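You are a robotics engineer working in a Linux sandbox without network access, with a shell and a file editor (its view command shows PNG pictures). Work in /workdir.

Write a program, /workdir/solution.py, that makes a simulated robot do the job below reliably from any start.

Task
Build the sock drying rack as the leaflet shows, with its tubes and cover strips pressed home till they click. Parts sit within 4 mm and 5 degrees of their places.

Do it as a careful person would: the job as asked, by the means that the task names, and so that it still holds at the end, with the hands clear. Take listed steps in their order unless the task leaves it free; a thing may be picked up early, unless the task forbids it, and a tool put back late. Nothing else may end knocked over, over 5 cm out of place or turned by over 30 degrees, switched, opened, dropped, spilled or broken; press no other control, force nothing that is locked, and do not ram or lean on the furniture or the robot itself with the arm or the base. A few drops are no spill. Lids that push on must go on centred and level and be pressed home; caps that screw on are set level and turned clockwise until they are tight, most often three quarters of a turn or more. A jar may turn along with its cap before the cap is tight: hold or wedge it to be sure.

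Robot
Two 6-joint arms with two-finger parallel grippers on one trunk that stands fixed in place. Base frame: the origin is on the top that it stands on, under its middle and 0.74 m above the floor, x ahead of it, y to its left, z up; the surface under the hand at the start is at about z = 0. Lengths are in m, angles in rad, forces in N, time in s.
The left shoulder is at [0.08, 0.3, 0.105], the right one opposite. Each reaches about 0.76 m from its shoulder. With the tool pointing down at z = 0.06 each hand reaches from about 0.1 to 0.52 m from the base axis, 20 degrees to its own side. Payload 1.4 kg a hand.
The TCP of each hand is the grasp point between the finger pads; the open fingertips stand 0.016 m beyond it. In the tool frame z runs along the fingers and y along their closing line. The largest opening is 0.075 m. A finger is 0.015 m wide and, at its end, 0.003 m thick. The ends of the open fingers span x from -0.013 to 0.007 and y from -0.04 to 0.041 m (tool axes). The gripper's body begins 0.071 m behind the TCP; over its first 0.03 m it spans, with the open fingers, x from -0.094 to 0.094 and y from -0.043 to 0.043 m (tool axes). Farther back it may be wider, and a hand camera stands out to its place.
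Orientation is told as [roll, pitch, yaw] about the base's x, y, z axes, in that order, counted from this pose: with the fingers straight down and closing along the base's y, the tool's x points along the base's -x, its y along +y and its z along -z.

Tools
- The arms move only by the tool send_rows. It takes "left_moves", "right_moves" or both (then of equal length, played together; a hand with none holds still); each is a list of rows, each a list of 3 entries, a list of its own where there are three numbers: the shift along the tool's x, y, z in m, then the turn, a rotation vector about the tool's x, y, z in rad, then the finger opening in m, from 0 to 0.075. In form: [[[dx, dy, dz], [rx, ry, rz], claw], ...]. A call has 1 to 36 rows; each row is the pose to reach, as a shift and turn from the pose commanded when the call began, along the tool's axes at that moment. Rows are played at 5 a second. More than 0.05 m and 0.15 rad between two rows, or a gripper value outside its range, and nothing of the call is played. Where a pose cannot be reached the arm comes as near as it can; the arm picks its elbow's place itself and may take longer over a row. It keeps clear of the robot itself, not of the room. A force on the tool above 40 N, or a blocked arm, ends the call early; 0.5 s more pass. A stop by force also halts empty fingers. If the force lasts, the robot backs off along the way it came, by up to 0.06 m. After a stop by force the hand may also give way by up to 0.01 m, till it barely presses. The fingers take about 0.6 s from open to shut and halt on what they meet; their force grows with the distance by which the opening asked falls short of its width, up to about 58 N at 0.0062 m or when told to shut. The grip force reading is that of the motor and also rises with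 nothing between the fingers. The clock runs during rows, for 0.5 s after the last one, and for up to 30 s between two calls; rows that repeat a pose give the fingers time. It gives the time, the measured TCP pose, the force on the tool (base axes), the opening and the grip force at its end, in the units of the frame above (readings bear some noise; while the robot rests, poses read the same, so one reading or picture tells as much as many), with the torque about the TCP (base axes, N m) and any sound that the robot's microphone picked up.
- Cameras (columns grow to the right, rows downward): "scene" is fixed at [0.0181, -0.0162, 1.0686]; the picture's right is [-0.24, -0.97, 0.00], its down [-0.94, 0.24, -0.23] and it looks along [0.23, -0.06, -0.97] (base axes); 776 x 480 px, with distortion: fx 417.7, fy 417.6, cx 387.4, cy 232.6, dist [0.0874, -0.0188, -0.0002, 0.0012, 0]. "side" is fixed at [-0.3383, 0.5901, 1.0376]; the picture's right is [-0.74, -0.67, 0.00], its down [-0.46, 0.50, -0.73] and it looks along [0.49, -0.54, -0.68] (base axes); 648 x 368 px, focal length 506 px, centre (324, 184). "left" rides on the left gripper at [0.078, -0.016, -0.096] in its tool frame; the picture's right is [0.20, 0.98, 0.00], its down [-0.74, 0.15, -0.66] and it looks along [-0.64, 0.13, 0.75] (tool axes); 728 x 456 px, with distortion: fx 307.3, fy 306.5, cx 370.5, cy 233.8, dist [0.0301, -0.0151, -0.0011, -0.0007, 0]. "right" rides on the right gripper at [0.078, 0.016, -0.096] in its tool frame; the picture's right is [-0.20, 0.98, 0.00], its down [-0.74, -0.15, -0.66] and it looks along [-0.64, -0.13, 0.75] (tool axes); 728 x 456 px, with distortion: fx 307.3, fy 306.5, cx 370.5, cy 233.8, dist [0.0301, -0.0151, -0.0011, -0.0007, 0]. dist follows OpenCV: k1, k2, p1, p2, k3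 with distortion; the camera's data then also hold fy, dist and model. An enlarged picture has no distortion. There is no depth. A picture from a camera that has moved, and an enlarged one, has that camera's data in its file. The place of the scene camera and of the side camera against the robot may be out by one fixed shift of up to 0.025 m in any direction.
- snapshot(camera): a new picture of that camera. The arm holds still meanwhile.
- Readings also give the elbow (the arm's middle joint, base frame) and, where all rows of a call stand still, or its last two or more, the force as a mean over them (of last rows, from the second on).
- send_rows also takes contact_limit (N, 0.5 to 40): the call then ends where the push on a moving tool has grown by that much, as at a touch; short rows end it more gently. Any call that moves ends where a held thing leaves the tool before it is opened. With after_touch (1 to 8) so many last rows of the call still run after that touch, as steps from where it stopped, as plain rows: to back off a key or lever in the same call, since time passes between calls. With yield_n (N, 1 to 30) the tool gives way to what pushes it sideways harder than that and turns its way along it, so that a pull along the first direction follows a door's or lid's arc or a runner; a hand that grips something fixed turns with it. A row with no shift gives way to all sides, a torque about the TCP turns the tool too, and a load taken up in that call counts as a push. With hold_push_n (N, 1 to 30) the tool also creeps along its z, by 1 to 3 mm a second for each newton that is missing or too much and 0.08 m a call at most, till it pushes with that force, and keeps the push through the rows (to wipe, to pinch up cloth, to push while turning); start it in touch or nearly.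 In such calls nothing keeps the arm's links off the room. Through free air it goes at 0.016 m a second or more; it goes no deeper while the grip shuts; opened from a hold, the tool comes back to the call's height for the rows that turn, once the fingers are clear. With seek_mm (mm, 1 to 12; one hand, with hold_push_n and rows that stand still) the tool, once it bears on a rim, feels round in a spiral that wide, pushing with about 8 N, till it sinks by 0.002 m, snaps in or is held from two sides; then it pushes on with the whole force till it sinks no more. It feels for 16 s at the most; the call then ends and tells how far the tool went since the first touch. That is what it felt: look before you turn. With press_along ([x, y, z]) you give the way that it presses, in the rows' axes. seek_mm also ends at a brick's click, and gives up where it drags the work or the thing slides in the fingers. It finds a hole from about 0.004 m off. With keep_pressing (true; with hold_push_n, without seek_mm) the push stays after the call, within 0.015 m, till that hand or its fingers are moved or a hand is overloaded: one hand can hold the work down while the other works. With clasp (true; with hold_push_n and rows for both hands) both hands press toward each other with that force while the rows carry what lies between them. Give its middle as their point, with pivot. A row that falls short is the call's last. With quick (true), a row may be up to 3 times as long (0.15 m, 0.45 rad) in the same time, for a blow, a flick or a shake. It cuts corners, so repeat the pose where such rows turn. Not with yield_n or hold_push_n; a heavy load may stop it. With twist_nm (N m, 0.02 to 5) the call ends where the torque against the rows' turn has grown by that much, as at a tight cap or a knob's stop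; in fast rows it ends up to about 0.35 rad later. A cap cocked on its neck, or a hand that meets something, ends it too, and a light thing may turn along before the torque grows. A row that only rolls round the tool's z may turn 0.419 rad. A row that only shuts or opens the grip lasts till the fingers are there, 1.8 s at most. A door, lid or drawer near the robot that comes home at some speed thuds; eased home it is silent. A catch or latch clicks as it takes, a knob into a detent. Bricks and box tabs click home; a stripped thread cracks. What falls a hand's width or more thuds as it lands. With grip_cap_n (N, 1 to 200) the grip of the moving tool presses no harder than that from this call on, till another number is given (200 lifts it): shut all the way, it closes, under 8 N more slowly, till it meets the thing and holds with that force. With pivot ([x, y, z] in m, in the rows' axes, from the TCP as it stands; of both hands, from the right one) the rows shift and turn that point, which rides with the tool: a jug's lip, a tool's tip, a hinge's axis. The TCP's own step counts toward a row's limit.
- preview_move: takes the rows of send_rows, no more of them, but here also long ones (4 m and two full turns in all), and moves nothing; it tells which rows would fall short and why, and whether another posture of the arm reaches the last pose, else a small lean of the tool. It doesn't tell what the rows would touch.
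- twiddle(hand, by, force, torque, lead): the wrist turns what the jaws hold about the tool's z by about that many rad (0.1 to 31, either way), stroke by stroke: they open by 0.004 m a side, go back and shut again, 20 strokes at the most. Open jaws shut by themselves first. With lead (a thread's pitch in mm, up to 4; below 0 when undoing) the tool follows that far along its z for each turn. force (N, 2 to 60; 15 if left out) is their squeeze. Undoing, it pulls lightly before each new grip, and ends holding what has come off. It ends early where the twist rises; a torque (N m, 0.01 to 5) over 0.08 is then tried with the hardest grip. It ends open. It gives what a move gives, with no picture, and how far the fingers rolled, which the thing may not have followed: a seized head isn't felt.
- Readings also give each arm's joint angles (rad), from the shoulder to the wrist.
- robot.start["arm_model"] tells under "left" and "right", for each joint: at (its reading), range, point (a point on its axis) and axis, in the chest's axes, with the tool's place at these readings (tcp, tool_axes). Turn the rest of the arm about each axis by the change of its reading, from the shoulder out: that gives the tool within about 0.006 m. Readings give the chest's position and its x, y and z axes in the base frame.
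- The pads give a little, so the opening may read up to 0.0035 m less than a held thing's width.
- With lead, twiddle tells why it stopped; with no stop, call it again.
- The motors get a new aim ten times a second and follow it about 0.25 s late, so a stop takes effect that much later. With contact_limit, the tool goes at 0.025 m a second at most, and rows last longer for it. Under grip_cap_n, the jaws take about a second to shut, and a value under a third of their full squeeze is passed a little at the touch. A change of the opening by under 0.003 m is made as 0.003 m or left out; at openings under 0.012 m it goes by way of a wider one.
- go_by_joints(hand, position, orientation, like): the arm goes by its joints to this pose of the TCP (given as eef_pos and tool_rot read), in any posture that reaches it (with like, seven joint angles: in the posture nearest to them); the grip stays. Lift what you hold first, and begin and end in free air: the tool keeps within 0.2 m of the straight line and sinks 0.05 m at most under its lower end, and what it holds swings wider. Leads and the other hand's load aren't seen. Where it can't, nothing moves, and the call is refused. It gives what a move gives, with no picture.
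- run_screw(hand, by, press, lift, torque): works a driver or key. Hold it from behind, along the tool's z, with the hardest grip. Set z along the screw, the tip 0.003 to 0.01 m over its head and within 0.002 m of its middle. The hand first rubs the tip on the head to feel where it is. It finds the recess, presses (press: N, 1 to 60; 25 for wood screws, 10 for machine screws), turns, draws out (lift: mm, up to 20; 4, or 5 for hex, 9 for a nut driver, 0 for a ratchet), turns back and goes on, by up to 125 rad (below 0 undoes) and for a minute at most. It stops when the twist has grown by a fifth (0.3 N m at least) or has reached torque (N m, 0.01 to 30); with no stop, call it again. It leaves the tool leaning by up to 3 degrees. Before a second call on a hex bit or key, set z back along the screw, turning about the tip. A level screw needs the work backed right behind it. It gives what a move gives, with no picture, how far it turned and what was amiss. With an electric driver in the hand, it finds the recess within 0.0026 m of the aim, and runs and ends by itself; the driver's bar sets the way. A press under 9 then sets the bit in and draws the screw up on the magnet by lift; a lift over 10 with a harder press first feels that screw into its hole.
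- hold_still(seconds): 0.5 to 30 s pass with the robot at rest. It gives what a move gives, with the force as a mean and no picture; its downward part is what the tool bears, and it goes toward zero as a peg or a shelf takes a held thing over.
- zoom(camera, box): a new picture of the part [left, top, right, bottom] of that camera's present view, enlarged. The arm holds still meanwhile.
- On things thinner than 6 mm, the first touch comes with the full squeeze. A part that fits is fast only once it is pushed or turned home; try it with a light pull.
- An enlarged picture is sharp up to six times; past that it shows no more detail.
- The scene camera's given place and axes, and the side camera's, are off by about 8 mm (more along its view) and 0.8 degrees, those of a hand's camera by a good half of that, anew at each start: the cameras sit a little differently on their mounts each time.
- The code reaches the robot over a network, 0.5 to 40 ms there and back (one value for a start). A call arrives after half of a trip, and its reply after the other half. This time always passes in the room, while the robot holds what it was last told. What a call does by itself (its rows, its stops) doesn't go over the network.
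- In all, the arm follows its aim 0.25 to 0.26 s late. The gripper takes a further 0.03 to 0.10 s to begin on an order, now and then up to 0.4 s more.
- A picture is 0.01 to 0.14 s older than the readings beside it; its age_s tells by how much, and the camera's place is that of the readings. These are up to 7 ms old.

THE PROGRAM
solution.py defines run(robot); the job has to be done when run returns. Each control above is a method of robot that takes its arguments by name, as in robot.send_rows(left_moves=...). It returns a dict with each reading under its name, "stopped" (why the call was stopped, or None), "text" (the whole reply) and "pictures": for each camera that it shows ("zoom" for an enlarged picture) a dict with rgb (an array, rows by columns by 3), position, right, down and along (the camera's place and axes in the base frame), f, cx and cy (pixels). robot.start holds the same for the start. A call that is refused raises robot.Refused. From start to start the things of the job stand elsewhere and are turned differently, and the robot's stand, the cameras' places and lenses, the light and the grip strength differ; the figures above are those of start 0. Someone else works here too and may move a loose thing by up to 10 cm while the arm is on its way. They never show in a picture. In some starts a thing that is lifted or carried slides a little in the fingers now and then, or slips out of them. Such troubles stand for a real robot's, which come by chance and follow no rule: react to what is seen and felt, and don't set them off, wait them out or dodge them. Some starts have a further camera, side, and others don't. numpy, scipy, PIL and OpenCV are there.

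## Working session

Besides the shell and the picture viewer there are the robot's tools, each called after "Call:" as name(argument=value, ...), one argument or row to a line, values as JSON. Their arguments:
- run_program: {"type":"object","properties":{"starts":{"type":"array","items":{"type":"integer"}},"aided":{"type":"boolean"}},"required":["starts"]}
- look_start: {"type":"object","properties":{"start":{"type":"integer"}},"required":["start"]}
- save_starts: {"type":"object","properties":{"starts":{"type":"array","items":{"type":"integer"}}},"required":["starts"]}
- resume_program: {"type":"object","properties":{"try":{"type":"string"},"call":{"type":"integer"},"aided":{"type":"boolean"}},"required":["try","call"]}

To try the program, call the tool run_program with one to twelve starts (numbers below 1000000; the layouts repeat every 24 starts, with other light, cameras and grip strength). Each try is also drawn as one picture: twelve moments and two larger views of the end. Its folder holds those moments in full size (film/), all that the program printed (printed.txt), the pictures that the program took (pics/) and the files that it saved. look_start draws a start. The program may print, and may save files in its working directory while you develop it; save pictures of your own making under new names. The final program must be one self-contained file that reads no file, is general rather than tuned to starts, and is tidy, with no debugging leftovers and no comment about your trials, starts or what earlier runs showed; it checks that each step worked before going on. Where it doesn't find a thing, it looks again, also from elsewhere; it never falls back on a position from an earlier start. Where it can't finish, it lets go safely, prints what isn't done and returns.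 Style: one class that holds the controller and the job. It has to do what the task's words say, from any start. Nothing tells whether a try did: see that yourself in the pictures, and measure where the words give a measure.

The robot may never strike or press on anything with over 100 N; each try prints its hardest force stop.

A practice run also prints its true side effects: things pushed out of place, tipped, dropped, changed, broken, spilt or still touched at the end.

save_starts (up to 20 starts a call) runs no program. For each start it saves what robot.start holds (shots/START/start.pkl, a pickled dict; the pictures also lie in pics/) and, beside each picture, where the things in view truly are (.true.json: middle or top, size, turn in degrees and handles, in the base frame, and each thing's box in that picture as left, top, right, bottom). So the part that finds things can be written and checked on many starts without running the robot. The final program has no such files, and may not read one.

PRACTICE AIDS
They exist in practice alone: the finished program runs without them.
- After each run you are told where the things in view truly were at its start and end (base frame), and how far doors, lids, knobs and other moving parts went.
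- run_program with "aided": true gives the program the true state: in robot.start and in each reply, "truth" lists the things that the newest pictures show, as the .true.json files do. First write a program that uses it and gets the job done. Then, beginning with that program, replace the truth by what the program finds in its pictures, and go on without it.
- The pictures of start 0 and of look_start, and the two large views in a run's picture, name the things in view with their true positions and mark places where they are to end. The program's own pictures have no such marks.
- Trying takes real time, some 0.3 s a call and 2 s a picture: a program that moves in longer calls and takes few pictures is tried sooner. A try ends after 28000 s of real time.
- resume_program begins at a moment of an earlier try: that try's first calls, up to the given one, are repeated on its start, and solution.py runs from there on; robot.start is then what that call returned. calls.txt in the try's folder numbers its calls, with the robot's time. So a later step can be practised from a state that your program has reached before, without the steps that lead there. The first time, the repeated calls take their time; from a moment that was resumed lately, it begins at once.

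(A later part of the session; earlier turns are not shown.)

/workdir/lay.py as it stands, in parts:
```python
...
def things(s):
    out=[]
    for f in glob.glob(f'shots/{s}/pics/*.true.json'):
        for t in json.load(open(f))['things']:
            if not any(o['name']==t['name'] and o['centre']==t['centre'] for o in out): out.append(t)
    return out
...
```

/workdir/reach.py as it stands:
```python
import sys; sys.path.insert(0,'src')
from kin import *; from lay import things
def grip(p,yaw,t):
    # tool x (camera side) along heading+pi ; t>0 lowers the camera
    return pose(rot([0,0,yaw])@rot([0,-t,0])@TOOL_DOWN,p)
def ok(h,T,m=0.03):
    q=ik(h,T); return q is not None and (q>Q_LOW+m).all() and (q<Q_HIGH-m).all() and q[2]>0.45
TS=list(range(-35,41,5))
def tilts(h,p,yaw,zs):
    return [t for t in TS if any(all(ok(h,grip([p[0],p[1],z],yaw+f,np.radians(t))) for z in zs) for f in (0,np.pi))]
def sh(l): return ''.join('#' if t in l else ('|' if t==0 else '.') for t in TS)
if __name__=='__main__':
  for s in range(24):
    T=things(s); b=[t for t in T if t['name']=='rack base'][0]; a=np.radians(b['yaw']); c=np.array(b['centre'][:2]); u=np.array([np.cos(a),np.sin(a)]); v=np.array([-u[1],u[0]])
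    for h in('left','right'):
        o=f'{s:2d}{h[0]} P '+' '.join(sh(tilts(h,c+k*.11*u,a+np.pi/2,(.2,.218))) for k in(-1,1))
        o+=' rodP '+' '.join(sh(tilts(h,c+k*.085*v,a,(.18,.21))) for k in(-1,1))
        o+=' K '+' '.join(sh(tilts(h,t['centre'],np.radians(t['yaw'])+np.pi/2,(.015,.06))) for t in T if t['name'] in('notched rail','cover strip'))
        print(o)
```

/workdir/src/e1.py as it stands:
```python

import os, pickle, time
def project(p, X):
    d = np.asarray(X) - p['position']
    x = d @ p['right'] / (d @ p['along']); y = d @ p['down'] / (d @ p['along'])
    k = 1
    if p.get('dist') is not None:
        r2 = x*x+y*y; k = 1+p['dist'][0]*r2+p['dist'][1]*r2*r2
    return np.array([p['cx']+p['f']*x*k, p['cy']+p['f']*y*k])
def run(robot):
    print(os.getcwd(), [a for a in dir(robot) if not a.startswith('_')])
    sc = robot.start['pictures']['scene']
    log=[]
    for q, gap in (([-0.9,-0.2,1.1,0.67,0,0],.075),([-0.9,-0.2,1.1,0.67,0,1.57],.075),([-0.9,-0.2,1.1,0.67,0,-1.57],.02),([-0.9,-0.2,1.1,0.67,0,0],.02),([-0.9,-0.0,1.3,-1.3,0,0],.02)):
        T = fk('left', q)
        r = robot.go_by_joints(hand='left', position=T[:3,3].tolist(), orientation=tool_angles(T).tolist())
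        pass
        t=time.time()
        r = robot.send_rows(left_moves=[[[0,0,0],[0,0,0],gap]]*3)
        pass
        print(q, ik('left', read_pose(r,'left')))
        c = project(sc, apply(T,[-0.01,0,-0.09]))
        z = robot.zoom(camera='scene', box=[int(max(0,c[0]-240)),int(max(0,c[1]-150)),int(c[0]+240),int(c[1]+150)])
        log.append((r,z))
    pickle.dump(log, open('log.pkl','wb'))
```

View /workdir/v/a.png

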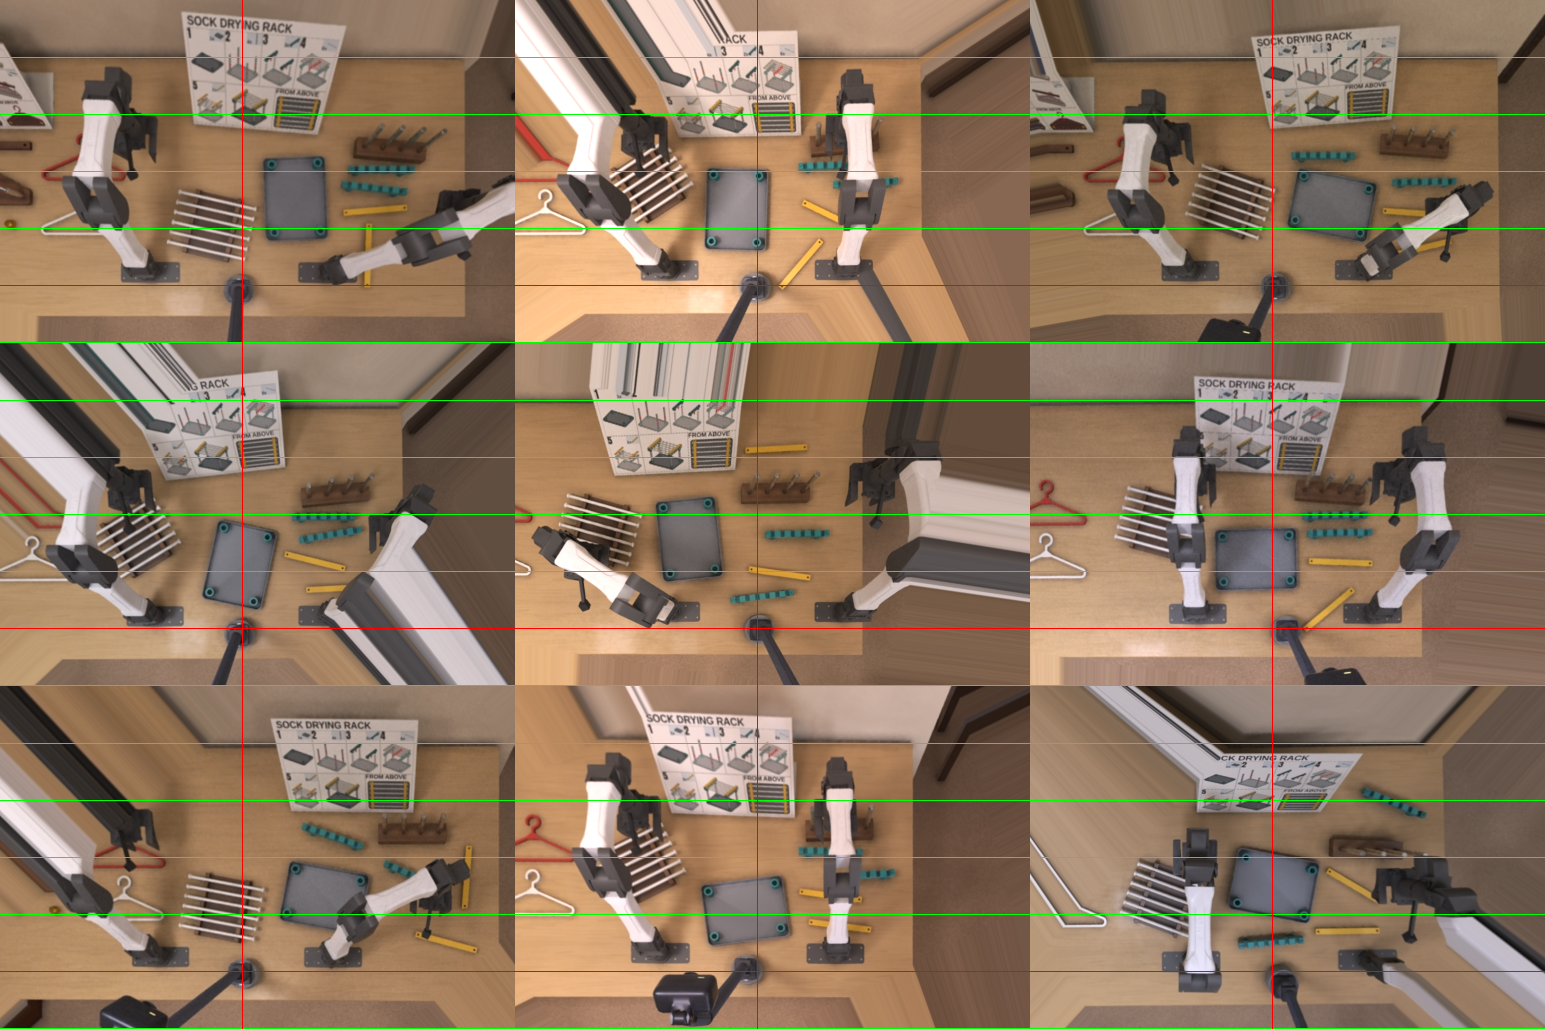

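```bash
cd /workdir; mkdir -p old; cp -r src lib.py t*.py reach.py old/; rm t[0-9]*.py src/e1.py src/e2.py
cat > src/kin.py <<'E'
"""Builds the sock drying rack: four tubes, two rails, six rods and two cover strips, in that order.

All poses are found by fitting edge models of the parts to the pictures. The same fits
calibrate the cameras and the arms, whose readings alone are too coarse for the push fits.
"""

import itertools
from types import SimpleNamespace

import cv2
import numpy as np
from scipy.optimize import least_squares, linear_sum_assignment
from scipy.spatial import ConvexHull
from scipy.spatial.transform import Rotation

# ---------------------------------------------------------------- poses

EX, EY, UP = np.eye(3)
TOOL_DOWN = np.diag([-1.0, 1.0, -1.0, 1.0])


def unit(v):
    v = np.asarray(v, float)
    return v / np.maximum(np.linalg.norm(v, axis=-1, keepdims=True), 1e-12)


def shifted(offset):
    offset = np.asarray(offset, float)
    T = np.tile(np.eye(4), offset.shape[:-1] + (1, 1))
    T[..., :3, 3] = offset
    return T


def turned(axis, angle):
    """Rotation about coordinate axis 0, 1 or 2, for one angle or an array of them."""
    i, j = (axis + 1) % 3, (axis + 2) % 3
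    T = np.tile(np.eye(4), np.shape(angle) + (1, 1))
    T[..., i, i] = T[..., j, j] = np.cos(angle)
    T[..., j, i] = np.sin(angle)
    T[..., i, j] = -T[..., j, i]
    return T


def inv(T):
    return np.linalg.inv(T)


def apply(T, points):
    return np.asarray(points, float) @ T[:3, :3].T + T[:3, 3]


def twist(T):
    """Shift and rotation vector of a pose, or of an array of poses."""
    return np.concatenate([T[..., :3, 3], Rotation.from_matrix(T[..., :3, :3]).as_rotvec()], -1)


def untwist(v):
    T = shifted(v[:3])
    T[:3, :3] = cv2.Rodrigues(np.array(v[3:], float))[0]
    return T


def spread(shift, turn):
    """Standard deviations of a pose, from millimetres and degrees along its own axes."""
    return np.r_[np.broadcast_to(shift, 3) * 1e-3, np.radians(np.broadcast_to(turn, 3))]


def read_pose(reply, hand):
    turn = Rotation.from_euler("xyz", reply[hand + "_tool_rot"]).as_rotvec()
    return untwist(np.r_[reply[hand + "_eef_pos"], turn]) @ TOOL_DOWN


def camera_pose(picture):
    T = shifted(picture["position"])
    T[:3, :3] = np.array([picture["right"], picture["down"], picture["along"]]).T
    return untwist(twist(T))


# ---------------------------------------------------------------- arm model

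ARM_FOOT = {"left": (0.06, 0.3, 0.105), "right": (0.06, -0.3, 0.105)}
JOINT_AXES = (2, 1, 1, 1, 0, 2)  # yaw, shoulder, elbow, wrist pitch, wrist side, roll
JOINT_PLACES = ((0, 0, 0), (0.02, 0, 0), (0, 0, 0.264), (-0.06, 0, 0.245), (0, 0, 0.0741), (0, 0, 0))
TCP_OFFSET = np.array([0.044, 0.0, 0.1661])
Q_LOW = np.array([-2.58, -1.53, 0.3, -1.532, -1.53, -2.055])
Q_HIGH = np.array([2.58, 2.05, 3.05, 1.532, 1.53, 2.055])
FRICTION = np.array([0.008, 0.018, 0.02, 0.02, 0.02, 0.015])  # rad by which a joint stops short
STIFFNESS = np.array([80.0, 80.0, 80.0, 10.0, 10.0, 10.0])  # N m per rad
MASSES = ((1, 1.47, (0, 0, 0.13)), (2, 0.98, (-0.054, 0, 0.12)), (4, 0.85, (0, 0, -0.01)), (5, 0.6, (0, 0, 0.07)))


def link_frames(q):
    """The frames of the six links and of the tool, relative to the arm's foot."""
    q = np.asarray(q, float)
    frames, T = [], np.eye(4)
    for i, (axis, place) in enumerate(zip(JOINT_AXES, JOINT_PLACES)):
        joint = turned(axis, q[..., i])
        joint[..., :3, 3] = place
        T = T @ joint
        frames.append(T)
    return np.stack(frames + [T @ shifted(TCP_OFFSET)], -3)


def joint_angles(T):
    """The posture for tool poses given relative to the arm's foot; NaN where out of reach."""
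    wrist = T[..., :3, 3] - T[..., :3, :3] @ TCP_OFFSET
    yaw = np.arctan2(wrist[..., 1], wrist[..., 0])
    L = turned(2, -yaw) @ T
    pitch = np.arctan2(L[..., 0, 2], L[..., 2, 2]) % (2 * np.pi)
    out = np.hypot(wrist[..., 0], wrist[..., 1]) - 0.02 - 0.0741 * np.sin(pitch)
    high = wrist[..., 2] - 0.0741 * np.cos(pitch)
    upper, fore = 0.264, np.hypot(0.245, 0.06)
    cosine = (out ** 2 + high ** 2 - upper ** 2 - fore ** 2) / (2 * upper * fore)
    bend = np.where(np.abs(cosine) <= 1, np.arccos(np.clip(cosine, -1, 1)), np.nan)
    shoulder = np.arctan2(out, high) - np.arctan2(fore * np.sin(bend), upper + fore * cosine)
    elbow = bend + np.arctan2(0.06, 0.245)
    return np.stack([yaw, shoulder, elbow, pitch - shoulder - elbow,
                     -np.arcsin(np.clip(L[..., 1, 2], -1, 1)), np.arctan2(L[..., 1, 0], L[..., 1, 1])], -1)


def joint_torques(frames, point, force):
    """What a force at a point asks of each joint."""
    axes = np.stack([frames[..., i, :3, axis] for i, axis in enumerate(JOINT_AXES)], -2)
    return np.sum(axes * np.cross(point[..., None, :] - frames[..., :6, :3, 3], force), -1)


def gravity_torques(q):
    frames = link_frames(q)
    return sum(joint_torques(frames, frames[..., link, :3, :] @ np.r_[centre, 1], -9.81 * mass * UP)
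               * (np.arange(6) <= link) for link, mass, centre in MASSES)


def headroom(q):
    """How far postures are from the nearest joint limit; negative beyond it."""
    return np.nan_to_num(np.minimum(q - Q_LOW, Q_HIGH - q).min(-1), nan=-1.0)


# An arm's errors: joint offsets, sag per N m of gravity, pose of its foot, pose of its tool.
ERROR_MEAN = np.r_[np.zeros(6), 0, 0.001, 0.001, 0.006, 0.006, 0, np.zeros(12)]
ERROR_SPREAD = np.r_[0.012, 0.015, 0.02, 0.03, 0.035, 0.05, 1e-4, 0.001, 0.0015, 0.005, 0.006, 1e-4,
                     spread((20, 20, 3), (0.5, 0.8, 1.2)), spread(1.2, 0.3)]


def true_frames(hand, errors, q):
    """Where the links and the tool really are for motor angles q."""
    offsets, sag, foot, tool = errors.reshape(4, 6)
    frames = shifted(ARM_FOOT[hand]) @ untwist(foot) @ link_frames(q + offsets + sag * gravity_torques(q))
    frames[..., 6, :, :] = frames[..., 6, :, :] @ untwist(tool)
    return frames


def motor_angles(hand, errors, T):
    """The motor angles that really bring the tool to T."""
    offsets, sag, foot, tool = errors.reshape(4, 6)
    q = joint_angles(inv(shifted(ARM_FOOT[hand]) @ untwist(foot)) @ T @ inv(untwist(tool))) - offsets
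    return q - sag * gravity_torques(q)


def fit_arm_errors(hand, sightings):
    """The errors that best explain where the tool was seen in various postures."""
    q, seen, covariance = (np.array(column) for column in zip(*sightings))
    whiten = inv(np.linalg.cholesky(covariance + np.diag(spread(0.5, 0.12) ** 2)))

    def misfit(x):
        model = true_frames(hand, ERROR_MEAN + x * ERROR_SPREAD, q)[:, 6]
        off = np.einsum("nij,nj->ni", whiten, twist(inv(seen) @ model))
        return np.r_[(off / (1 + np.sum(off ** 2, 1, keepdims=True) / 20) ** 0.3).ravel(), x]

    return ERROR_MEAN + least_squares(misfit, np.zeros(24), ftol=1e-4, max_nfev=30).x * ERROR_SPREAD
E
cat > src/shapes.py <<'E'


# ---------------------------------------------------------------- shapes of the parts

SOCKET_X, SOCKET_Y, SOCKET_TOP, TRAY_FLOOR = 0.112, 0.076, 0.0333, 0.006
TUBE_R, TUBE_LENGTH = 0.008, 0.16
HALF_BAR, HALF_WIDTH, PEG_X, STRIP_TOP = 0.1075, 0.010, 0.0991, 0.0098
RAIL_UNDER, RAIL_NOTCH, RAIL_TOP, PEG_TOP = 0.0168, 0.0278, 0.039, 0.046
ROD_R, HALF_ROD = 0.005, 0.1312
NOTCHES = (np.arange(6) - 2.5) * 0.034
HOLDER_SLOTS = (np.arange(4) - 1.5) * 0.06
SOCKETS = list(itertools.product((-SOCKET_X, SOCKET_X), (-SOCKET_Y, SOCKET_Y)))
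TEAL, YELLOW, WHITE, WOOD, DARK, GREY, STEEL, UNSEEN = range(8)


def ring(centre, axis, radius, count):
    """Points of a circle and its tangents there."""
    axis = unit(axis)
    u = unit(np.cross(axis, np.eye(3)[np.argmin(np.abs(axis))]))
    angle = np.arange(count)[:, None] * 2 * np.pi / count
    spokes = np.cos(angle) * u + np.sin(angle) * np.cross(axis, u)
    return np.asarray(centre) + radius * spokes, np.cross(axis, spokes)


def along(a, b, spacing):
    """Evenly spread points between two ends."""
    a, b = np.asarray(a, float), np.asarray(b, float)
    count = max(1, round(np.linalg.norm(b - a) / spacing))
    return a + (np.arange(count)[:, None] + 0.5) / count * (b - a)


def edge(points, tangents, colour, radius=0.0):
    """Edge samples; with a radius they lie on the outline of a cylinder round these points."""
    rows = np.c_[points, np.broadcast_to(tangents, points.shape), np.tile([radius, colour], (len(points), 1))]
    return [("edges", rows)]


def line(a, b, colour, spacing=0.004, radius=0.0):
    return edge(along(a, b, spacing), unit(np.subtract(b, a)), colour, radius)


def circle(centre, axis, radius, colour, count=16):
    return edge(*ring(centre, axis, radius, count), colour)


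def hull(corners, colour=UNSEEN):
    """A convex solid, which hides what is behind it."""
    corners = np.asarray(corners, float)
    centre = (corners.min(0) + corners.max(0)) / 2
    return [("solids", SimpleNamespace(planes=np.unique(ConvexHull(corners).equations.round(6), axis=0),
                                       centre=centre, radius=np.linalg.norm(corners - centre, axis=1).max(),
                                       colour=colour))]


def corners_of(low, high):
    return np.array(list(itertools.product(*zip(low, high))), float)


def box(low, high, colour, spacing):
    corners = corners_of(low, high)
    return sum((line(a, b, colour, spacing) for a, b in itertools.combinations(corners, 2)
                if np.count_nonzero(a != b) == 1), hull(corners, colour))


def cylinder(a, b, radius, colour, spacing=0.004, rims=(0, 1), count=16):
    axis = np.subtract(b, a)
    pieces = hull(np.vstack([ring(end, axis, radius, 14)[0] for end in (a, b)]), colour)
    pieces += line(a, b, colour, spacing, radius) + line(a, b, colour, spacing, -radius)
    return sum((circle((a, b)[end], axis, radius, colour, count) for end in rims), pieces)


def bulk(low, high, radius=0.0):
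    """A box, grown by a radius, that the arms keep clear of."""
    return [("bulk", np.r_[np.add(low, high) / 2, np.abs(np.subtract(high, low)) / 2, radius])]


def make_shape(pieces):
    def every(name):
        return [value for key, value in pieces if key == name]
    return SimpleNamespace(edges=np.vstack(every("edges") + [np.zeros((0, 8))]), solids=every("solids"),
                           bulk=np.reshape(every("bulk"), (-1, 7)))


def base_shape():
    pieces = hull(corners_of((-0.14, -0.105, 0), (0.14, 0.105, TRAY_FLOOR)))
    pieces += bulk((-0.14, -0.105, 0), (0.14, 0.105, TRAY_FLOOR))
    for s in (-1, 1):
        for rim in (((s * 0.136, -0.1, 0), (s * 0.14, 0.1, 0.016)), ((-0.135, s * 0.101, 0), (0.135, s * 0.105, 0.016))):
            pieces += hull(corners_of(*rim)) + bulk(*rim)
    for x, y in SOCKETS:
        pieces += cylinder((x, y, TRAY_FLOOR), (x, y, SOCKET_TOP), 0.014, TEAL, 0.003, count=32)
        pieces += bulk((x - 0.01, y - 0.01, 0), (x + 0.01, y + 0.01, SOCKET_TOP - 0.004), 0.004)
    return make_shape(pieces)


def tube_shape():
    pieces = cylinder((0, 0, 0.0015), (0, 0, TUBE_LENGTH - 0.0015), TUBE_R, STEEL, 0.003, rims=())
    for z in (0, TUBE_LENGTH):
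        pieces += circle((0, 0, z), UP, TUBE_R - 0.0012, STEEL)
    return make_shape(pieces + bulk((0, 0, 0.006), (0, 0, TUBE_LENGTH - 0.006), TUBE_R))


def rail_shape():
    pieces = hull(corners_of((-HALF_BAR, -HALF_WIDTH, RAIL_UNDER), (HALF_BAR, HALF_WIDTH, RAIL_NOTCH)), TEAL)
    pieces += bulk((-HALF_BAR, -HALF_WIDTH, RAIL_UNDER), (HALF_BAR, HALF_WIDTH, RAIL_TOP))
    outline, bevel, half_notch = [], 0.0018, 0.0056
    for a, b in zip(np.r_[-HALF_BAR, NOTCHES + half_notch], np.r_[NOTCHES - half_notch, HALF_BAR]):
        tooth = [(a, RAIL_NOTCH), (a, RAIL_TOP - bevel), (a + bevel, RAIL_TOP),
                 (b - bevel, RAIL_TOP), (b, RAIL_TOP - bevel), (b, RAIL_NOTCH)]
        pieces += hull([(x, y, z) for x, z in tooth for y in (-HALF_WIDTH, HALF_WIDTH)], TEAL)
        outline += tooth
    outline[0], outline[-1] = (-HALF_BAR, RAIL_UNDER), (HALF_BAR, RAIL_UNDER)
    for (x0, z0), (x1, z1) in zip(outline, outline[1:] + outline[:1]):
        pieces += line((x0, -HALF_WIDTH, z0), (x0, HALF_WIDTH, z0), TEAL, 0.007)
        if np.hypot(x1 - x0, z1 - z0) > 2 * bevel:
            pieces += sum((line((x0, y, z0), (x1, y, z1), TEAL) for y in (-HALF_WIDTH, HALF_WIDTH)), [])
    for s in (-1, 1):
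        pieces += cylinder((s * SOCKET_Y, 0, 0), (s * SOCKET_Y, 0, RAIL_UNDER), 0.0135, TEAL, count=24)
        pieces += bulk((s * SOCKET_Y - 0.012, -0.012, 0), (s * SOCKET_Y + 0.012, 0.012, RAIL_UNDER))
        pieces += cylinder((s * PEG_X, 0, RAIL_TOP), (s * PEG_X, 0, PEG_TOP), 0.0028, TEAL, rims=(1,), count=10)
        pieces += bulk((s * PEG_X, 0, RAIL_TOP), (s * PEG_X, 0, PEG_TOP - 0.002), 0.003)
    return make_shape(pieces)


def rod_shape():
    neck = HALF_ROD - 0.0064
    pieces = cylinder((-neck, 0, 0), (neck, 0, 0), ROD_R, WHITE, 0.008, rims=())
    for s in (-1, 1):
        pieces += cylinder((s * neck, 0, 0), (s * HALF_ROD, 0, 0), 0.0072, WHITE, 0.003)
    return make_shape(pieces + bulk((-neck, 0, 0), (neck, 0, 0), ROD_R))


def strip_shape():
    ends = (-HALF_BAR, -HALF_WIDTH, 0), (HALF_BAR, HALF_WIDTH, STRIP_TOP)
    pieces = box(*ends, YELLOW, 0.003) + bulk(*ends)
    for s in (-1, 1):
        pieces += circle((s * PEG_X, 0, STRIP_TOP), UP, 0.0035, YELLOW)
    return make_shape(pieces)


def holder_shape():
    ends = (-0.115, -0.03, 0), (0.115, 0.03, 0.032)
    return make_shape(box(*ends, WOOD, 0.006) + bulk(*ends))


def rest_shape():
    pieces = bulk((-0.08, -0.1075, 0), (0.08, 0.1075, 0.008))
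    return make_shape(sum((bulk((s * 0.055, -0.1075, 0), (s * 0.075, 0.1075, 0.025)) for s in (-1, 1)), pieces))


def finger_shape(side):
    """A finger, in the tool's frame when the hand is shut."""
    outline = np.array([(-43.3, 0.9, -31.7), (-15.5, -0.9, -0.9), (-3.4, -0.9, 12.7), (6.5, -0.8, 13),
                        (7.5, 1.6, 12.9), (7.7, 6.3, -14.1), (8, 20.9, -50)])
    waist = [(8, 0.3, -14), (-27.3, -0.1, -14), (-26, 5, -14), outline[5]]
    root = [(9, 3, -60), (8, 21, -60), (-66, 2.5, -57), (-66, 20, -57), outline[0], outline[6]]
    heel = [(x, y, z) for y in (4, 22) for x, z in ((-48, -36), (-96, -52), (-96, -60), (-48, -60))]
    scale = np.array([1, side, 1]) * 1e-3
    pieces = sum((hull(np.array(part) * scale, DARK) for part in ([*outline[1:5], *waist], waist + root, heel)), [])
    return make_shape(sum((line(a * scale, b * scale, DARK, 0.0025) for a, b in zip(outline, outline[1:])), pieces))


def link_shapes(eye):
    """What hides the view on each link of an arm, and on its tool with the camera at `eye`."""
    extents = {0: [((-0.04, -0.04, -0.105), (0.05, 0.04, 0.04))],
               1: [((-0.035, -0.04, 0), (0.035, 0.04, 0.3))],
               2: [((-0.095, -0.05, -0.04), (0.035, 0.05, 0.08)), ((-0.09, -0.036, 0.08), (-0.03, 0.036, 0.28))],
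               3: [((-0.08, -0.036, -0.03), (0.035, 0.036, 0.11))],
               6: [((-0.096, -0.048, -0.088), (0.008, 0.048, -0.06)), ((-0.092, -0.032, -0.2), (-0.012, 0.032, -0.088)),
                   ((-0.02, eye[1] - 0.008, -0.125), (0.07, eye[1] + 0.008, -0.108)),
                   (eye + (-0.01, -0.016, -0.03), eye + (0.028, 0.016, 0.008))]}
    return {link: make_shape(sum((hull(corners_of(*ends)) for ends in boxes), [])) for link, boxes in extents.items()}


SHAPES = {"base": base_shape(), "tube": tube_shape(), "rail": rail_shape(), "rod": rod_shape(),
          "strip": strip_shape(), "holder": holder_shape(), "rest": rest_shape()}
SERIALS = itertools.count()


def make_thing(kind, local, parent=None, play=None, shape=None):
    """Something rigid, placed in its parent's frame; `play` tells how far that may be wrong."""
    return SimpleNamespace(serial=next(SERIALS), kind=kind, local=local, parent=parent, play=play,
                           shape=shape or SHAPES.get(kind), seat=None)


def where(thing):
    return thing.local if thing.parent is None else where(thing.parent) @ thing.local


def put(thing, world_pose, parent, play):
    thing.local = world_pose.copy() if parent is None else inv(where(parent)) @ world_pose
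    thing.parent, thing.play = parent, play


def lineage(thing):
    return [thing] + (lineage(thing.parent) if thing.parent else [])


def extent(thing):
    """World points that enclose a thing."""
    rows = thing.shape.bulk
    reach = rows[:, 3:6] + rows[:, 6:]
    return apply(where(thing), corners_of((rows[:, :3] - reach).min(0), (rows[:, :3] + reach).max(0)))
E
cat > src/vision.py <<'E'


# ---------------------------------------------------------------- seeing

def ramp(x, low, high):
    return np.clip((x - low) / (high - low), 0, 1)


def table_colour(picture):
    """The colour that the wooden top has in this camera."""
    pixels = picture["rgb"][::4, ::4].reshape(-1, 3) + 1.0
    red, warm = np.log(pixels[:, 0] / pixels[:, 1]), np.log(pixels[:, 1] / pixels[:, 2])
    wooden = (red > 0.12) & (red < 0.48) & (warm > 0.2) & (warm < 0.65)
    pixels = pixels[wooden] if wooden.sum() > 50 else pixels
    return np.median(pixels[pixels[:, 1] >= np.percentile(pixels[:, 1], 40)], 0)


def likeness(rgb, colour):
    """How much pixels, given relative to the table's colour, look like a material (0 to 1)."""
    log = np.log(np.maximum(rgb, 1e-3))
    green, warm, light = log[..., 1] - log[..., 0], log[..., 1] - log[..., 2], log[..., 1]
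    if colour == TEAL:
        return ramp(green + 0.5 * warm, 0.16, 0.34) * ramp(green, 0.15, 0.25)
    if colour == YELLOW:
        return ramp(warm + 0.4 * light, 0.18, 0.36) * ramp(warm, 0.05, 0.15) * ramp(green, -0.4, -0.3)
    if colour == WHITE:
        return ramp(light - 1.5 * warm, 0.25, 0.55) * ramp(warm, 0.02, -0.08) * ramp(green, 0.45, 0.35)
    if colour == WOOD:
        return ramp(light + 3 * green, -0.4, -0.7) * ramp(green, 0.05, -0.03) * ramp(green, -0.55, -0.4)
    if colour == DARK:
        return ramp(light, -0.3, -0.55) * ramp(green, 0.5, 0.35)
    if colour == GREY:
        return ramp(green - warm, 0.22, 0.4) * ramp(light, 0.35, 0.15)
    return np.ones_like(light)


def make_view(picture, camera):
    """A picture, prepared for fitting, with the camera (a thing) that took it."""
    rgb = cv2.GaussianBlur(picture["rgb"].astype(np.float32), (0, 0), 0.8)
    return SimpleNamespace(camera=camera, rgb=(rgb + 8) / (np.float32(camera.table) + 8),
                           size=np.array(rgb.shape[1::-1]), centre=np.array([picture["cx"], picture["cy"]]),
                           focal=np.array([picture["f"], picture.get("fy", picture["f"])]),
                           lens=np.asarray(picture.get("dist", np.zeros(5)), float))


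def project(view, points):
    """Pixels and depths of world points."""
    local = apply(inv(where(view.camera)), points)
    depth = local[..., 2]
    x, y = np.moveaxis(local[..., :2], -1, 0) / np.maximum(depth, 1e-3)
    k1, k2, p1, p2, k3 = view.lens
    r2 = np.minimum(x * x + y * y, 2.5)
    gain = 1 + r2 * (k1 + r2 * (k2 + r2 * k3)) + 2 * np.clip(p1 * y + p2 * x, -0.01, 0.01)
    return np.stack([x * gain + p2 * r2, y * gain + p1 * r2], -1) * view.focal + view.centre, depth


def in_picture(view, pixels, depth):
    return (depth > 0.02) & np.all((pixels > 3) & (pixels < view.size - 4), axis=-1)


def colours_at(view, pixels):
    return cv2.remap(view.rgb, pixels.astype(np.float32), None, cv2.INTER_LINEAR, borderMode=cv2.BORDER_REPLICATE)


def cast(things, eye, targets):
    """Distance to, and colour of, what the rays from the eye through the targets meet first."""
    rays = unit(targets - eye)
    reach, colour = np.full(len(rays), np.inf), np.full(len(rays), UNSEEN)
    for thing in things:
        T = where(thing)
        local_eye, local_rays = apply(inv(T), eye), rays @ T[:3, :3]
        for solid in thing.shape.solids:
            way = solid.centre - local_eye
            outside = way @ way - solid.radius ** 2
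            near = np.flatnonzero(local_rays @ way > (np.sqrt(outside) if outside > 0 else -np.inf))
            if len(near):
                slope = local_rays[near] @ solid.planes[:, :3].T
                slope[np.abs(slope) < 1e-9] = 1e-9
                cut = -(solid.planes @ np.r_[local_eye, 1]) / slope
                entry, leave = np.where(slope < 0, cut, -np.inf).max(1), np.where(slope > 0, cut, np.inf).min(1)
                first = (entry > 0) & (entry < leave) & (entry < reach[near])
                reach[near[first]], colour[near[first]] = entry[first], solid.colour
    return reach, colour


def keep_samples(group, which):
    for name in ("points", "tangents", "across", "colours", "outline"):
        setattr(group, name, getattr(group, name)[which])
    return group


def edges_in_picture(view, thing):
    """The group of a thing's edge samples that fall into a view, in the thing's frame."""
    rows = thing.shape.edges
    points, tangents, radii = rows[:, :3], rows[:, 3:6], rows[:, 6:7]
    eye = apply(inv(where(thing)), where(view.camera)[:3, 3])
    across = unit(np.cross(tangents, points - eye))
    toward = np.cross(tangents, across)
    lean = np.clip(np.abs(radii) / np.maximum(np.sum((eye - points) * toward, 1, keepdims=True), 1e-6), 0, 1)
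    points = points + radii * np.sqrt(1 - lean ** 2) * across + np.abs(radii) * lean * toward
    group = SimpleNamespace(view=view, thing=thing, points=points, tangents=tangents, across=across,
                            colours=rows[:, 7].astype(int), outline=np.zeros(len(rows), bool))
    return keep_samples(group, in_picture(view, *project(view, apply(where(thing), points))))


def visible_edges(view, things, occluders):
    """Groups of edge samples that nothing hides; `outline` marks those that border another colour."""
    eye = where(view.camera)[:3, 3]
    groups = [g for g in (edges_in_picture(view, thing) for thing in things) if len(g.points)]
    if not groups:
        return []
    targets = []
    for g in groups:
        T = where(g.thing)
        gap = np.maximum(0.0008, 1.5 * np.linalg.norm(apply(T, g.points) - eye, axis=1) / view.focal[0])[:, None]
        targets.append(np.stack([apply(T, g.points + k * gap * g.across) for k in (0, -1, 1)], 1))
    cuts = np.cumsum([len(t) for t in targets])[:-1]
    hits = [np.split(column.reshape(-1, 3), cuts) for column in cast(occluders, eye, np.vstack(targets).reshape(-1, 3))]
    for g, target, reach, colour in zip(groups, targets, *hits):
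        ahead = np.linalg.norm(target[:, :1] - eye, axis=2) - reach
        own = colour[:, 1:] == g.colours[:, None]
        hidden = (ahead[:, 0] > 0.0015) | np.any(~own & (ahead[:, 1:] > 0.004), axis=1)
        g.outline = own[:, 0] != own[:, 1]
        g.across = np.where(own[:, :1], g.across, -g.across)
        keep_samples(g, ~hidden & own.any(1))
    return [g for g in groups if len(g.points)]


def locate_samples(g):
    """Projects a group's samples; their normals point out of the thing."""
    g.world = apply(where(g.thing), g.points)
    steps = apply(where(g.thing), g.points + 1e-4 * np.array([g.tangents, g.across]))
    g.pixels, depth = project(g.view, g.world)
    g.depth = np.maximum(depth, 0.01)
    tangent, outward = project(g.view, steps)[0] - g.pixels
    normals = unit(tangent)[:, ::-1] * [1, -1]
    g.normals = normals * np.where(np.sum(normals * outward, 1) < 0, -1, 1)[:, None]
    g.noise = np.hypot(0.4, 0.00015 * g.view.focal[0] / g.depth)


def sample_slopes(g, free):
    """Pixels by which each sample moves along its normal per small motion of each free thing."""
    camera = where(g.view.camera)
    local = apply(inv(camera), g.world)
    slope = np.c_[g.normals, -np.sum(g.normals * local[:, :2], 1) / g.depth]
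    slope = slope * (g.view.focal[0] / g.depth)[:, None] @ camera[:3, :3].T
    J = np.zeros((len(local), 6 * len(free)))
    seen, seeing = lineage(g.thing), lineage(g.view.camera)
    for i, thing in enumerate(free):
        sign = (thing in seen) - (thing in seeing)
        if sign:
            T = where(thing)
            J[:, 6 * i:6 * i + 6] = sign * np.c_[slope @ T[:3, :3], np.cross(g.world - T[:3, 3], slope) @ T[:3, :3]]
    return J


def match_samples(g, reach):
    """Finds each sample's edge in the picture, within `reach` pixels along its normal."""
    step = np.maximum(reach / 11, 0.7)[:, None]
    offsets = np.arange(-14, 15) * step
    rgb = colours_at(g.view, g.pixels[:, None] + offsets[..., None] * g.normals[:, None])
    change = np.linalg.norm(rgb[:, 2:] - rgb[:, :-2], axis=2)
    before, peak, after = change[:, 1:-3], change[:, 2:-2], change[:, 3:-1]
    contrast = peak / (0.3 + rgb[:, 3:-3].mean(2))
    like = np.ones(offsets.shape)
    for colour in np.unique(g.colours):
        like[g.colours == colour] = likeness(rgb[g.colours == colour], colour)
    inner, outer = like[:, :-6], like[:, 6:]
    plain = (~g.outline | (g.colours == STEEL))[:, None]
    fitting = np.where(plain, np.maximum(inner, outer), inner * (1 - 0.9 * outer))
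    offsets = offsets[:, 3:-3]
    score = fitting * contrast / (contrast + 0.08) * (contrast > 0.035) * (peak >= before) * (peak > after)
    score *= np.exp(-0.7 * (offsets / reach[:, None]) ** 2) * (np.abs(offsets) <= reach[:, None])
    best = np.arange(len(score)), score.argmax(1)
    bend = np.minimum(before[best] - 2 * peak[best] + after[best], -1e-6)
    g.miss = offsets[best] + np.clip(0.5 * (before[best] - after[best]) / bend, -0.5, 0.5) * step[:, 0]
    g.found = score[best] > 0.12


def fit_edges(views, things, free, occluders, rounds=9):
    """Moves the free things, within their play, till the edges of `things` match the views."""
    priors = np.array([thing.local for thing in free])
    play = np.concatenate([thing.play for thing in free])
    for k, share in enumerate(np.r_[np.geomspace(2.5, 0.1, rounds - 2), 0, 0]):
        if k % 3 == 0 or k == rounds - 2:
            groups = [g for view in views for g in visible_edges(view, things, occluders)]
        rows = [np.zeros((0, len(play) + 1))]
        for g in groups:
            locate_samples(g)
            J = sample_slopes(g, free)
            doubt = np.minimum(share * np.linalg.norm(J * play, axis=1), 90)
            match_samples(g, np.maximum(doubt, 6 * g.noise))
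            close = doubt * g.depth / g.view.focal[0] < 0.002
            noise = np.hypot(g.noise, doubt / 6) * np.where(g.outline, 1, 1.5)
            rows.append((np.c_[J, g.miss] / noise[:, None])[g.found & (g.outline | close)])
        rows = np.vstack(rows)
        J, miss = rows[:, :-1], rows[:, -1]
        drift = twist(inv(priors) @ np.array([thing.local for thing in free])).ravel()
        step = np.zeros(len(play))
        for _ in range(5):
            weight = 0.2 / (1 + ((miss - J @ step) / 2.5) ** 2) ** 2
            information = (J.T * weight) @ J + np.diag(play ** -2.0)
            step = np.linalg.solve(information, J.T @ (weight * miss) - drift / play ** 2)
        for thing, motion in zip(free, step.reshape(-1, 6)):
            thing.local = thing.local @ untwist(motion)
    return SimpleNamespace(views=views, groups=groups, free=free, covariance=inv(information))


def support(fit, things=None, camera=None):
    """The share of the outline samples that lie on an edge of the picture, and their count."""
    hits = [(g.found & (np.abs(g.miss) < 3.5 * g.noise))[g.outline] for g in fit.groups
            if (things is None or g.thing in things) and (camera is None or camera is g.view.camera)]
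    hits = np.concatenate(hits + [np.zeros(0, bool)])
    return hits.sum() / max(len(hits), 1), len(hits)


def covariance_of(fit, thing):
    i = 6 * fit.free.index(thing)
    return fit.covariance[i:i + 6, i:i + 6]


MAP_STEP = 0.0025
MAP_X, MAP_Y = np.arange(-0.12, 0.8, MAP_STEP), np.arange(-1.05, 1.05, MAP_STEP)


def top_map(view, height):
    """The picture as seen from straight above on a level plane, and which cells it covers."""
    x, y = np.meshgrid(MAP_X, MAP_Y, indexing="ij")
    pixels, depth = project(view, np.stack([x, y, np.full_like(x, height)], -1))
    return colours_at(view, pixels), in_picture(view, pixels, depth)


def match_bars(view, colour, height, length, width, rows=(0,), count=6):
    """The likeliest places (score, x, y, heading) for parallel bars of one colour lying level."""
    rgb, covered = top_map(view, height)
    like = np.float32(likeness(rgb, colour) * covered)
    half = int(np.hypot(length / 2, width / 2 + max(rows)) / MAP_STEP) + 6
    dx, dy = np.mgrid[-half:half + 1, -half:half + 1] * MAP_STEP
    best, headings = np.full(like.shape, -1, np.float32), np.zeros(like.shape)
    for heading in np.radians(np.arange(0, 180, 3.0)):
        u, v = dx * np.cos(heading) + dy * np.sin(heading), dy * np.cos(heading) - dx * np.sin(heading)
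        beside = np.min([np.abs(v - row) for row in rows], 0) - width / 2
        beyond = np.abs(u) - length / 2
        out = np.maximum(beside, beyond)
        inside = ramp(out, 0.001, -0.001)
        border = ramp(out, 0.001, 0.004) * (out < 0.012) * np.where(beside < 0, 4, 1)
        score = cv2.filter2D(like, -1, np.float32(inside / inside.sum() - border / border.sum()),
                             borderType=cv2.BORDER_CONSTANT)
        headings[score > best] = heading
        best = np.maximum(best, score)
    places = []
    for _ in range(count):
        i, j = np.unravel_index(best.argmax(), best.shape)
        places.append((best[i, j], MAP_X[i], MAP_Y[j], headings[i, j]))
        dx, dy, heading = MAP_X[:, None] - MAP_X[i], MAP_Y - MAP_Y[j], headings[i, j]
        best[(np.abs(dx * np.cos(heading) + dy * np.sin(heading)) < 0.7 * length)
             & (np.abs(dy * np.cos(heading) - dx * np.sin(heading)) < 0.8 * width + 0.006)] = -1
    return places
E
cat > lib.py <<'E'
import pickle,sys,time,json,os
PARTS=[f for f in ('kin','shapes','vision','plan','main') if os.path.exists(f'/workdir/src/{f}.py')]
for _f in PARTS: exec(compile(open(f'/workdir/src/{_f}.py').read(),f'/workdir/src/{_f}.py','exec'))
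exec(open('/workdir/src/draw.py').read())
def load(s): return pickle.load(open(f'/workdir/shots/{s}/start.pkl','rb'))
E
cat > src/draw.py <<'E'

np.set_printoptions(precision=2,suppress=True,linewidth=170)
def draw(fit,view,scale=1):
    im=np.clip(view.rgb*np.array([150,115,85]),0,255).astype(np.uint8)[...,::-1].copy()
    im=cv2.resize(im,None,fx=scale,fy=scale)
    for e in fit.groups:
        if e.view is not view: continue
        for p,f,m,o,n in zip(e.pixels,e.found,e.miss,e.outline,e.noise):
            c=((0,255,0) if o else (255,255,0)) if f and abs(m)<3.5*n else ((0,0,255) if o else (255,0,255))
            if abs(p).max()<5000: cv2.circle(im,tuple((((p+.5)*scale-.5)*16).astype(int).tolist()),12,c,-1,cv2.LINE_AA,4)
    return im
def tile(ims,cols,name='v/a.png',sc=1):
    H=max(i.shape[0] for i in ims);W=max(i.shape[1] for i in ims)
    ims=[cv2.copyMakeBorder(i,0,H-i.shape[0],0,W-i.shape[1],0) for i in ims]
    while len(ims)%cols: ims.append(ims[0]*0)
    cv2.imwrite(name,cv2.resize(np.vstack([np.hstack(ims[i:i+cols]) for i in range(0,len(ims),cols)]),None,fx=sc,fy=sc,interpolation=cv2.INTER_AREA))
E
cat > t1.py <<'E'
from lib import *
from lay import things
for s in range(24):
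    p=load(s)['pictures']['scene'];c=make_thing('camera',camera_pose(p));c.table=table_colour(p);v=make_view(p,c);T=things(s);t0=time.time()
    cen=lambda n:[np.array(t['centre'][:2]) for t in T if t['name']==n]
    o=f'{s:2d} {c.table}'
    for n,tr,a in(('B',cen('rack base'),(GREY,.01,.28,.21,(0,),2)),('R',cen('notched rail'),(TEAL,.03,.215,.022,(0,),3)),('S',cen('cover strip'),(YELLOW,.008,.215,.02,(0,),3)),('H',[np.mean(cen('upright tube'),0)],(WOOD,.022,.23,.062,(0,),2)),('D',[np.mean(cen('drying rod'),0)],(WHITE,.024,.262,.009,NOTCHES,2))):
        o+=f' {n}:'+' '.join(f'{r[0]:.2f}/{min(999,min(np.linalg.norm(t-r[1:3]) for t in tr)*1000):<3.0f}' for r in match_bars(v,*a))
    print(o,round(time.time()-t0,1))
E
python3 t1.py
```

```text
 0 [129.  99.  69.] B:0.89/9   0.49/475 R:0.83/6   0.81/2   0.27/22  S:0.85/9   0.55/11  0.28/58  H:0.53/20  0.42/999 D:0.76/17  0.65/48  3.8
 1 [131.  98.  68.] B:0.81/10  0.38/344 R:0.93/5   0.91/5   0.31/25  S:0.96/6   0.94/6   0.18/349 H:0.49/13  0.32/734 D:0.71/28  0.63/44  3.9
 2 [176. 132.  94.] B:0.96/9   0.36/401 R:0.67/49  0.28/412 0.27/47  S:0.94/4   0.62/12  0.22/46  H:0.56/218 0.46/656 D:0.64/5   0.56/30  3.9
 3 [134. 102.  75.] B:0.88/26  0.47/792 R:0.84/31  0.73/29  0.32/40  S:0.77/38  0.64/37  0.33/999 H:0.59/999 0.55/21  D:0.72/24  0.63/54  3.7
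 4 [137. 103.  77.] B:0.97/16  0.36/339 R:0.84/19  0.82/17  0.36/30  S:0.87/17  0.87/19  0.19/13  H:0.49/28  0.39/999 D:0.27/11  0.24/23  3.7
 5 [123.  94.  62.] B:0.97/13  0.43/410 R:0.91/12  0.91/18  0.28/218 S:0.67/29  0.47/25  0.21/15  H:0.57/15  0.47/629 D:0.73/10  0.61/36  3.8
 6 [163. 120.  80.] B:0.94/7   0.47/312 R:0.91/10  0.65/8   0.26/415 S:0.95/10  0.93/8   0.21/32  H:0.49/19  0.43/690 D:0.84/7   0.71/28  3.4
 7 [141. 108.  77.] B:0.85/6   0.59/341 R:0.80/8   0.78/13  0.31/386 S:0.95/7   0.93/3   0.18/150 H:0.51/9   0.46/635 D:0.60/4   0.54/32  3.5
 8 [173. 123.  88.] B:0.99/6   0.46/494 R:0.89/10  0.88/9   0.30/209 S:0.97/9   0.95/9   0.18/364 H:0.62/29  0.49/210 D:0.36/5   0.36/92  3.5
 9 [133. 106.  78.] B:0.98/17  0.37/520 R:0.95/16  0.94/14  0.29/22  S:0.96/14  0.62/24  0.18/48  H:0.56/274 0.52/21  D:0.63/10  0.55/43  3.5
10 [159. 121.  83.] B:0.66/58  0.35/128 R:0.90/24  0.89/24  0.27/248 S:0.96/21  0.94/20  0.18/172 H:0.50/333 0.45/6   D:0.78/10  0.67/38  3.4
11 [122.  95.  66.] B:0.93/21  0.38/310 R:0.80/32  0.70/34  0.27/125 S:0.95/27  0.91/27  0.21/57  H:0.61/41  0.37/697 D:0.82/22  0.70/50  3.2
12 [149. 115.  84.] B:0.69/40  0.58/255 R:0.90/5   0.87/7   0.31/193 S:0.97/6   0.93/6   0.18/145 H:0.56/12  0.41/664 D:0.87/15  0.74/42  3.1
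13 [149. 110.  70.] B:0.98/6   0.50/778 R:0.92/2   0.91/3   0.23/244 S:0.96/4   0.96/3   0.18/23  H:0.58/11  0.49/602 D:0.57/6   0.55/36  3.1
14 [141. 112.  81.] B:0.74/11  0.51/407 R:0.92/8   0.90/6   0.22/163 S:0.98/7   0.96/7   0.25/66  H:0.51/2   0.40/607 D:0.88/12  0.74/30  3.2
15 [172. 131.  92.] B:0.64/26  0.31/316 R:0.91/28  0.89/31  0.24/409 S:0.91/29  0.90/29  0.24/28  H:0.57/934 0.49/999 D:0.85/24  0.68/48  3.2
16 [151. 117.  87.] B:0.94/40  0.64/447 R:0.86/43  0.85/42  0.31/47  S:0.95/46  0.94/44  0.22/113 H:0.48/33  0.34/57  D:0.61/34  0.52/47  2.8
17 [177. 139. 105.] B:0.94/13  0.58/311 R:0.94/14  0.72/13  0.26/218 S:0.96/12  0.95/12  0.25/31  H:0.47/23  0.39/63  D:0.44/28  0.44/13  2.7
18 [131. 102.  73.] B:0.78/14  0.33/460 R:0.89/17  0.46/3   0.24/81  S:0.83/24  0.69/22  0.25/151 H:0.50/45  0.48/439 D:0.78/14  0.66/39  2.6
19 [140. 107.  80.] B:0.97/7   0.36/662 R:0.95/5   0.95/6   0.26/260 S:0.96/3   0.93/5   0.29/999 H:0.63/999 0.50/999 D:0.93/1   0.80/34  2.6
20 [155. 114.  79.] B:0.92/37  0.46/463 R:0.50/27  0.49/31  0.29/274 S:0.64/31  0.45/31  0.29/168 H:0.47/416 0.46/409 D:0.52/32  0.46/44  2.6
21 [173. 132.  92.] B:0.81/20  0.39/310 R:0.87/22  0.76/24  0.26/129 S:0.94/17  0.93/19  0.18/136 H:0.52/318 0.44/617 D:0.78/16  0.65/26  2.5
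22 [159. 115.  80.] B:0.96/13  0.52/637 R:0.92/18  0.91/16  0.26/150 S:0.96/12  0.77/16  0.17/151 H:0.62/17  0.44/569 D:0.75/13  0.61/42  2.7
23 [131. 104.  78.] B:0.81/22  0.41/365 R:0.84/25  0.79/14  0.25/204 S:0.90/28  0.84/11  0.19/123 H:0.59/20  0.29/471 D:0.59/17  0.52/52  2.8
```

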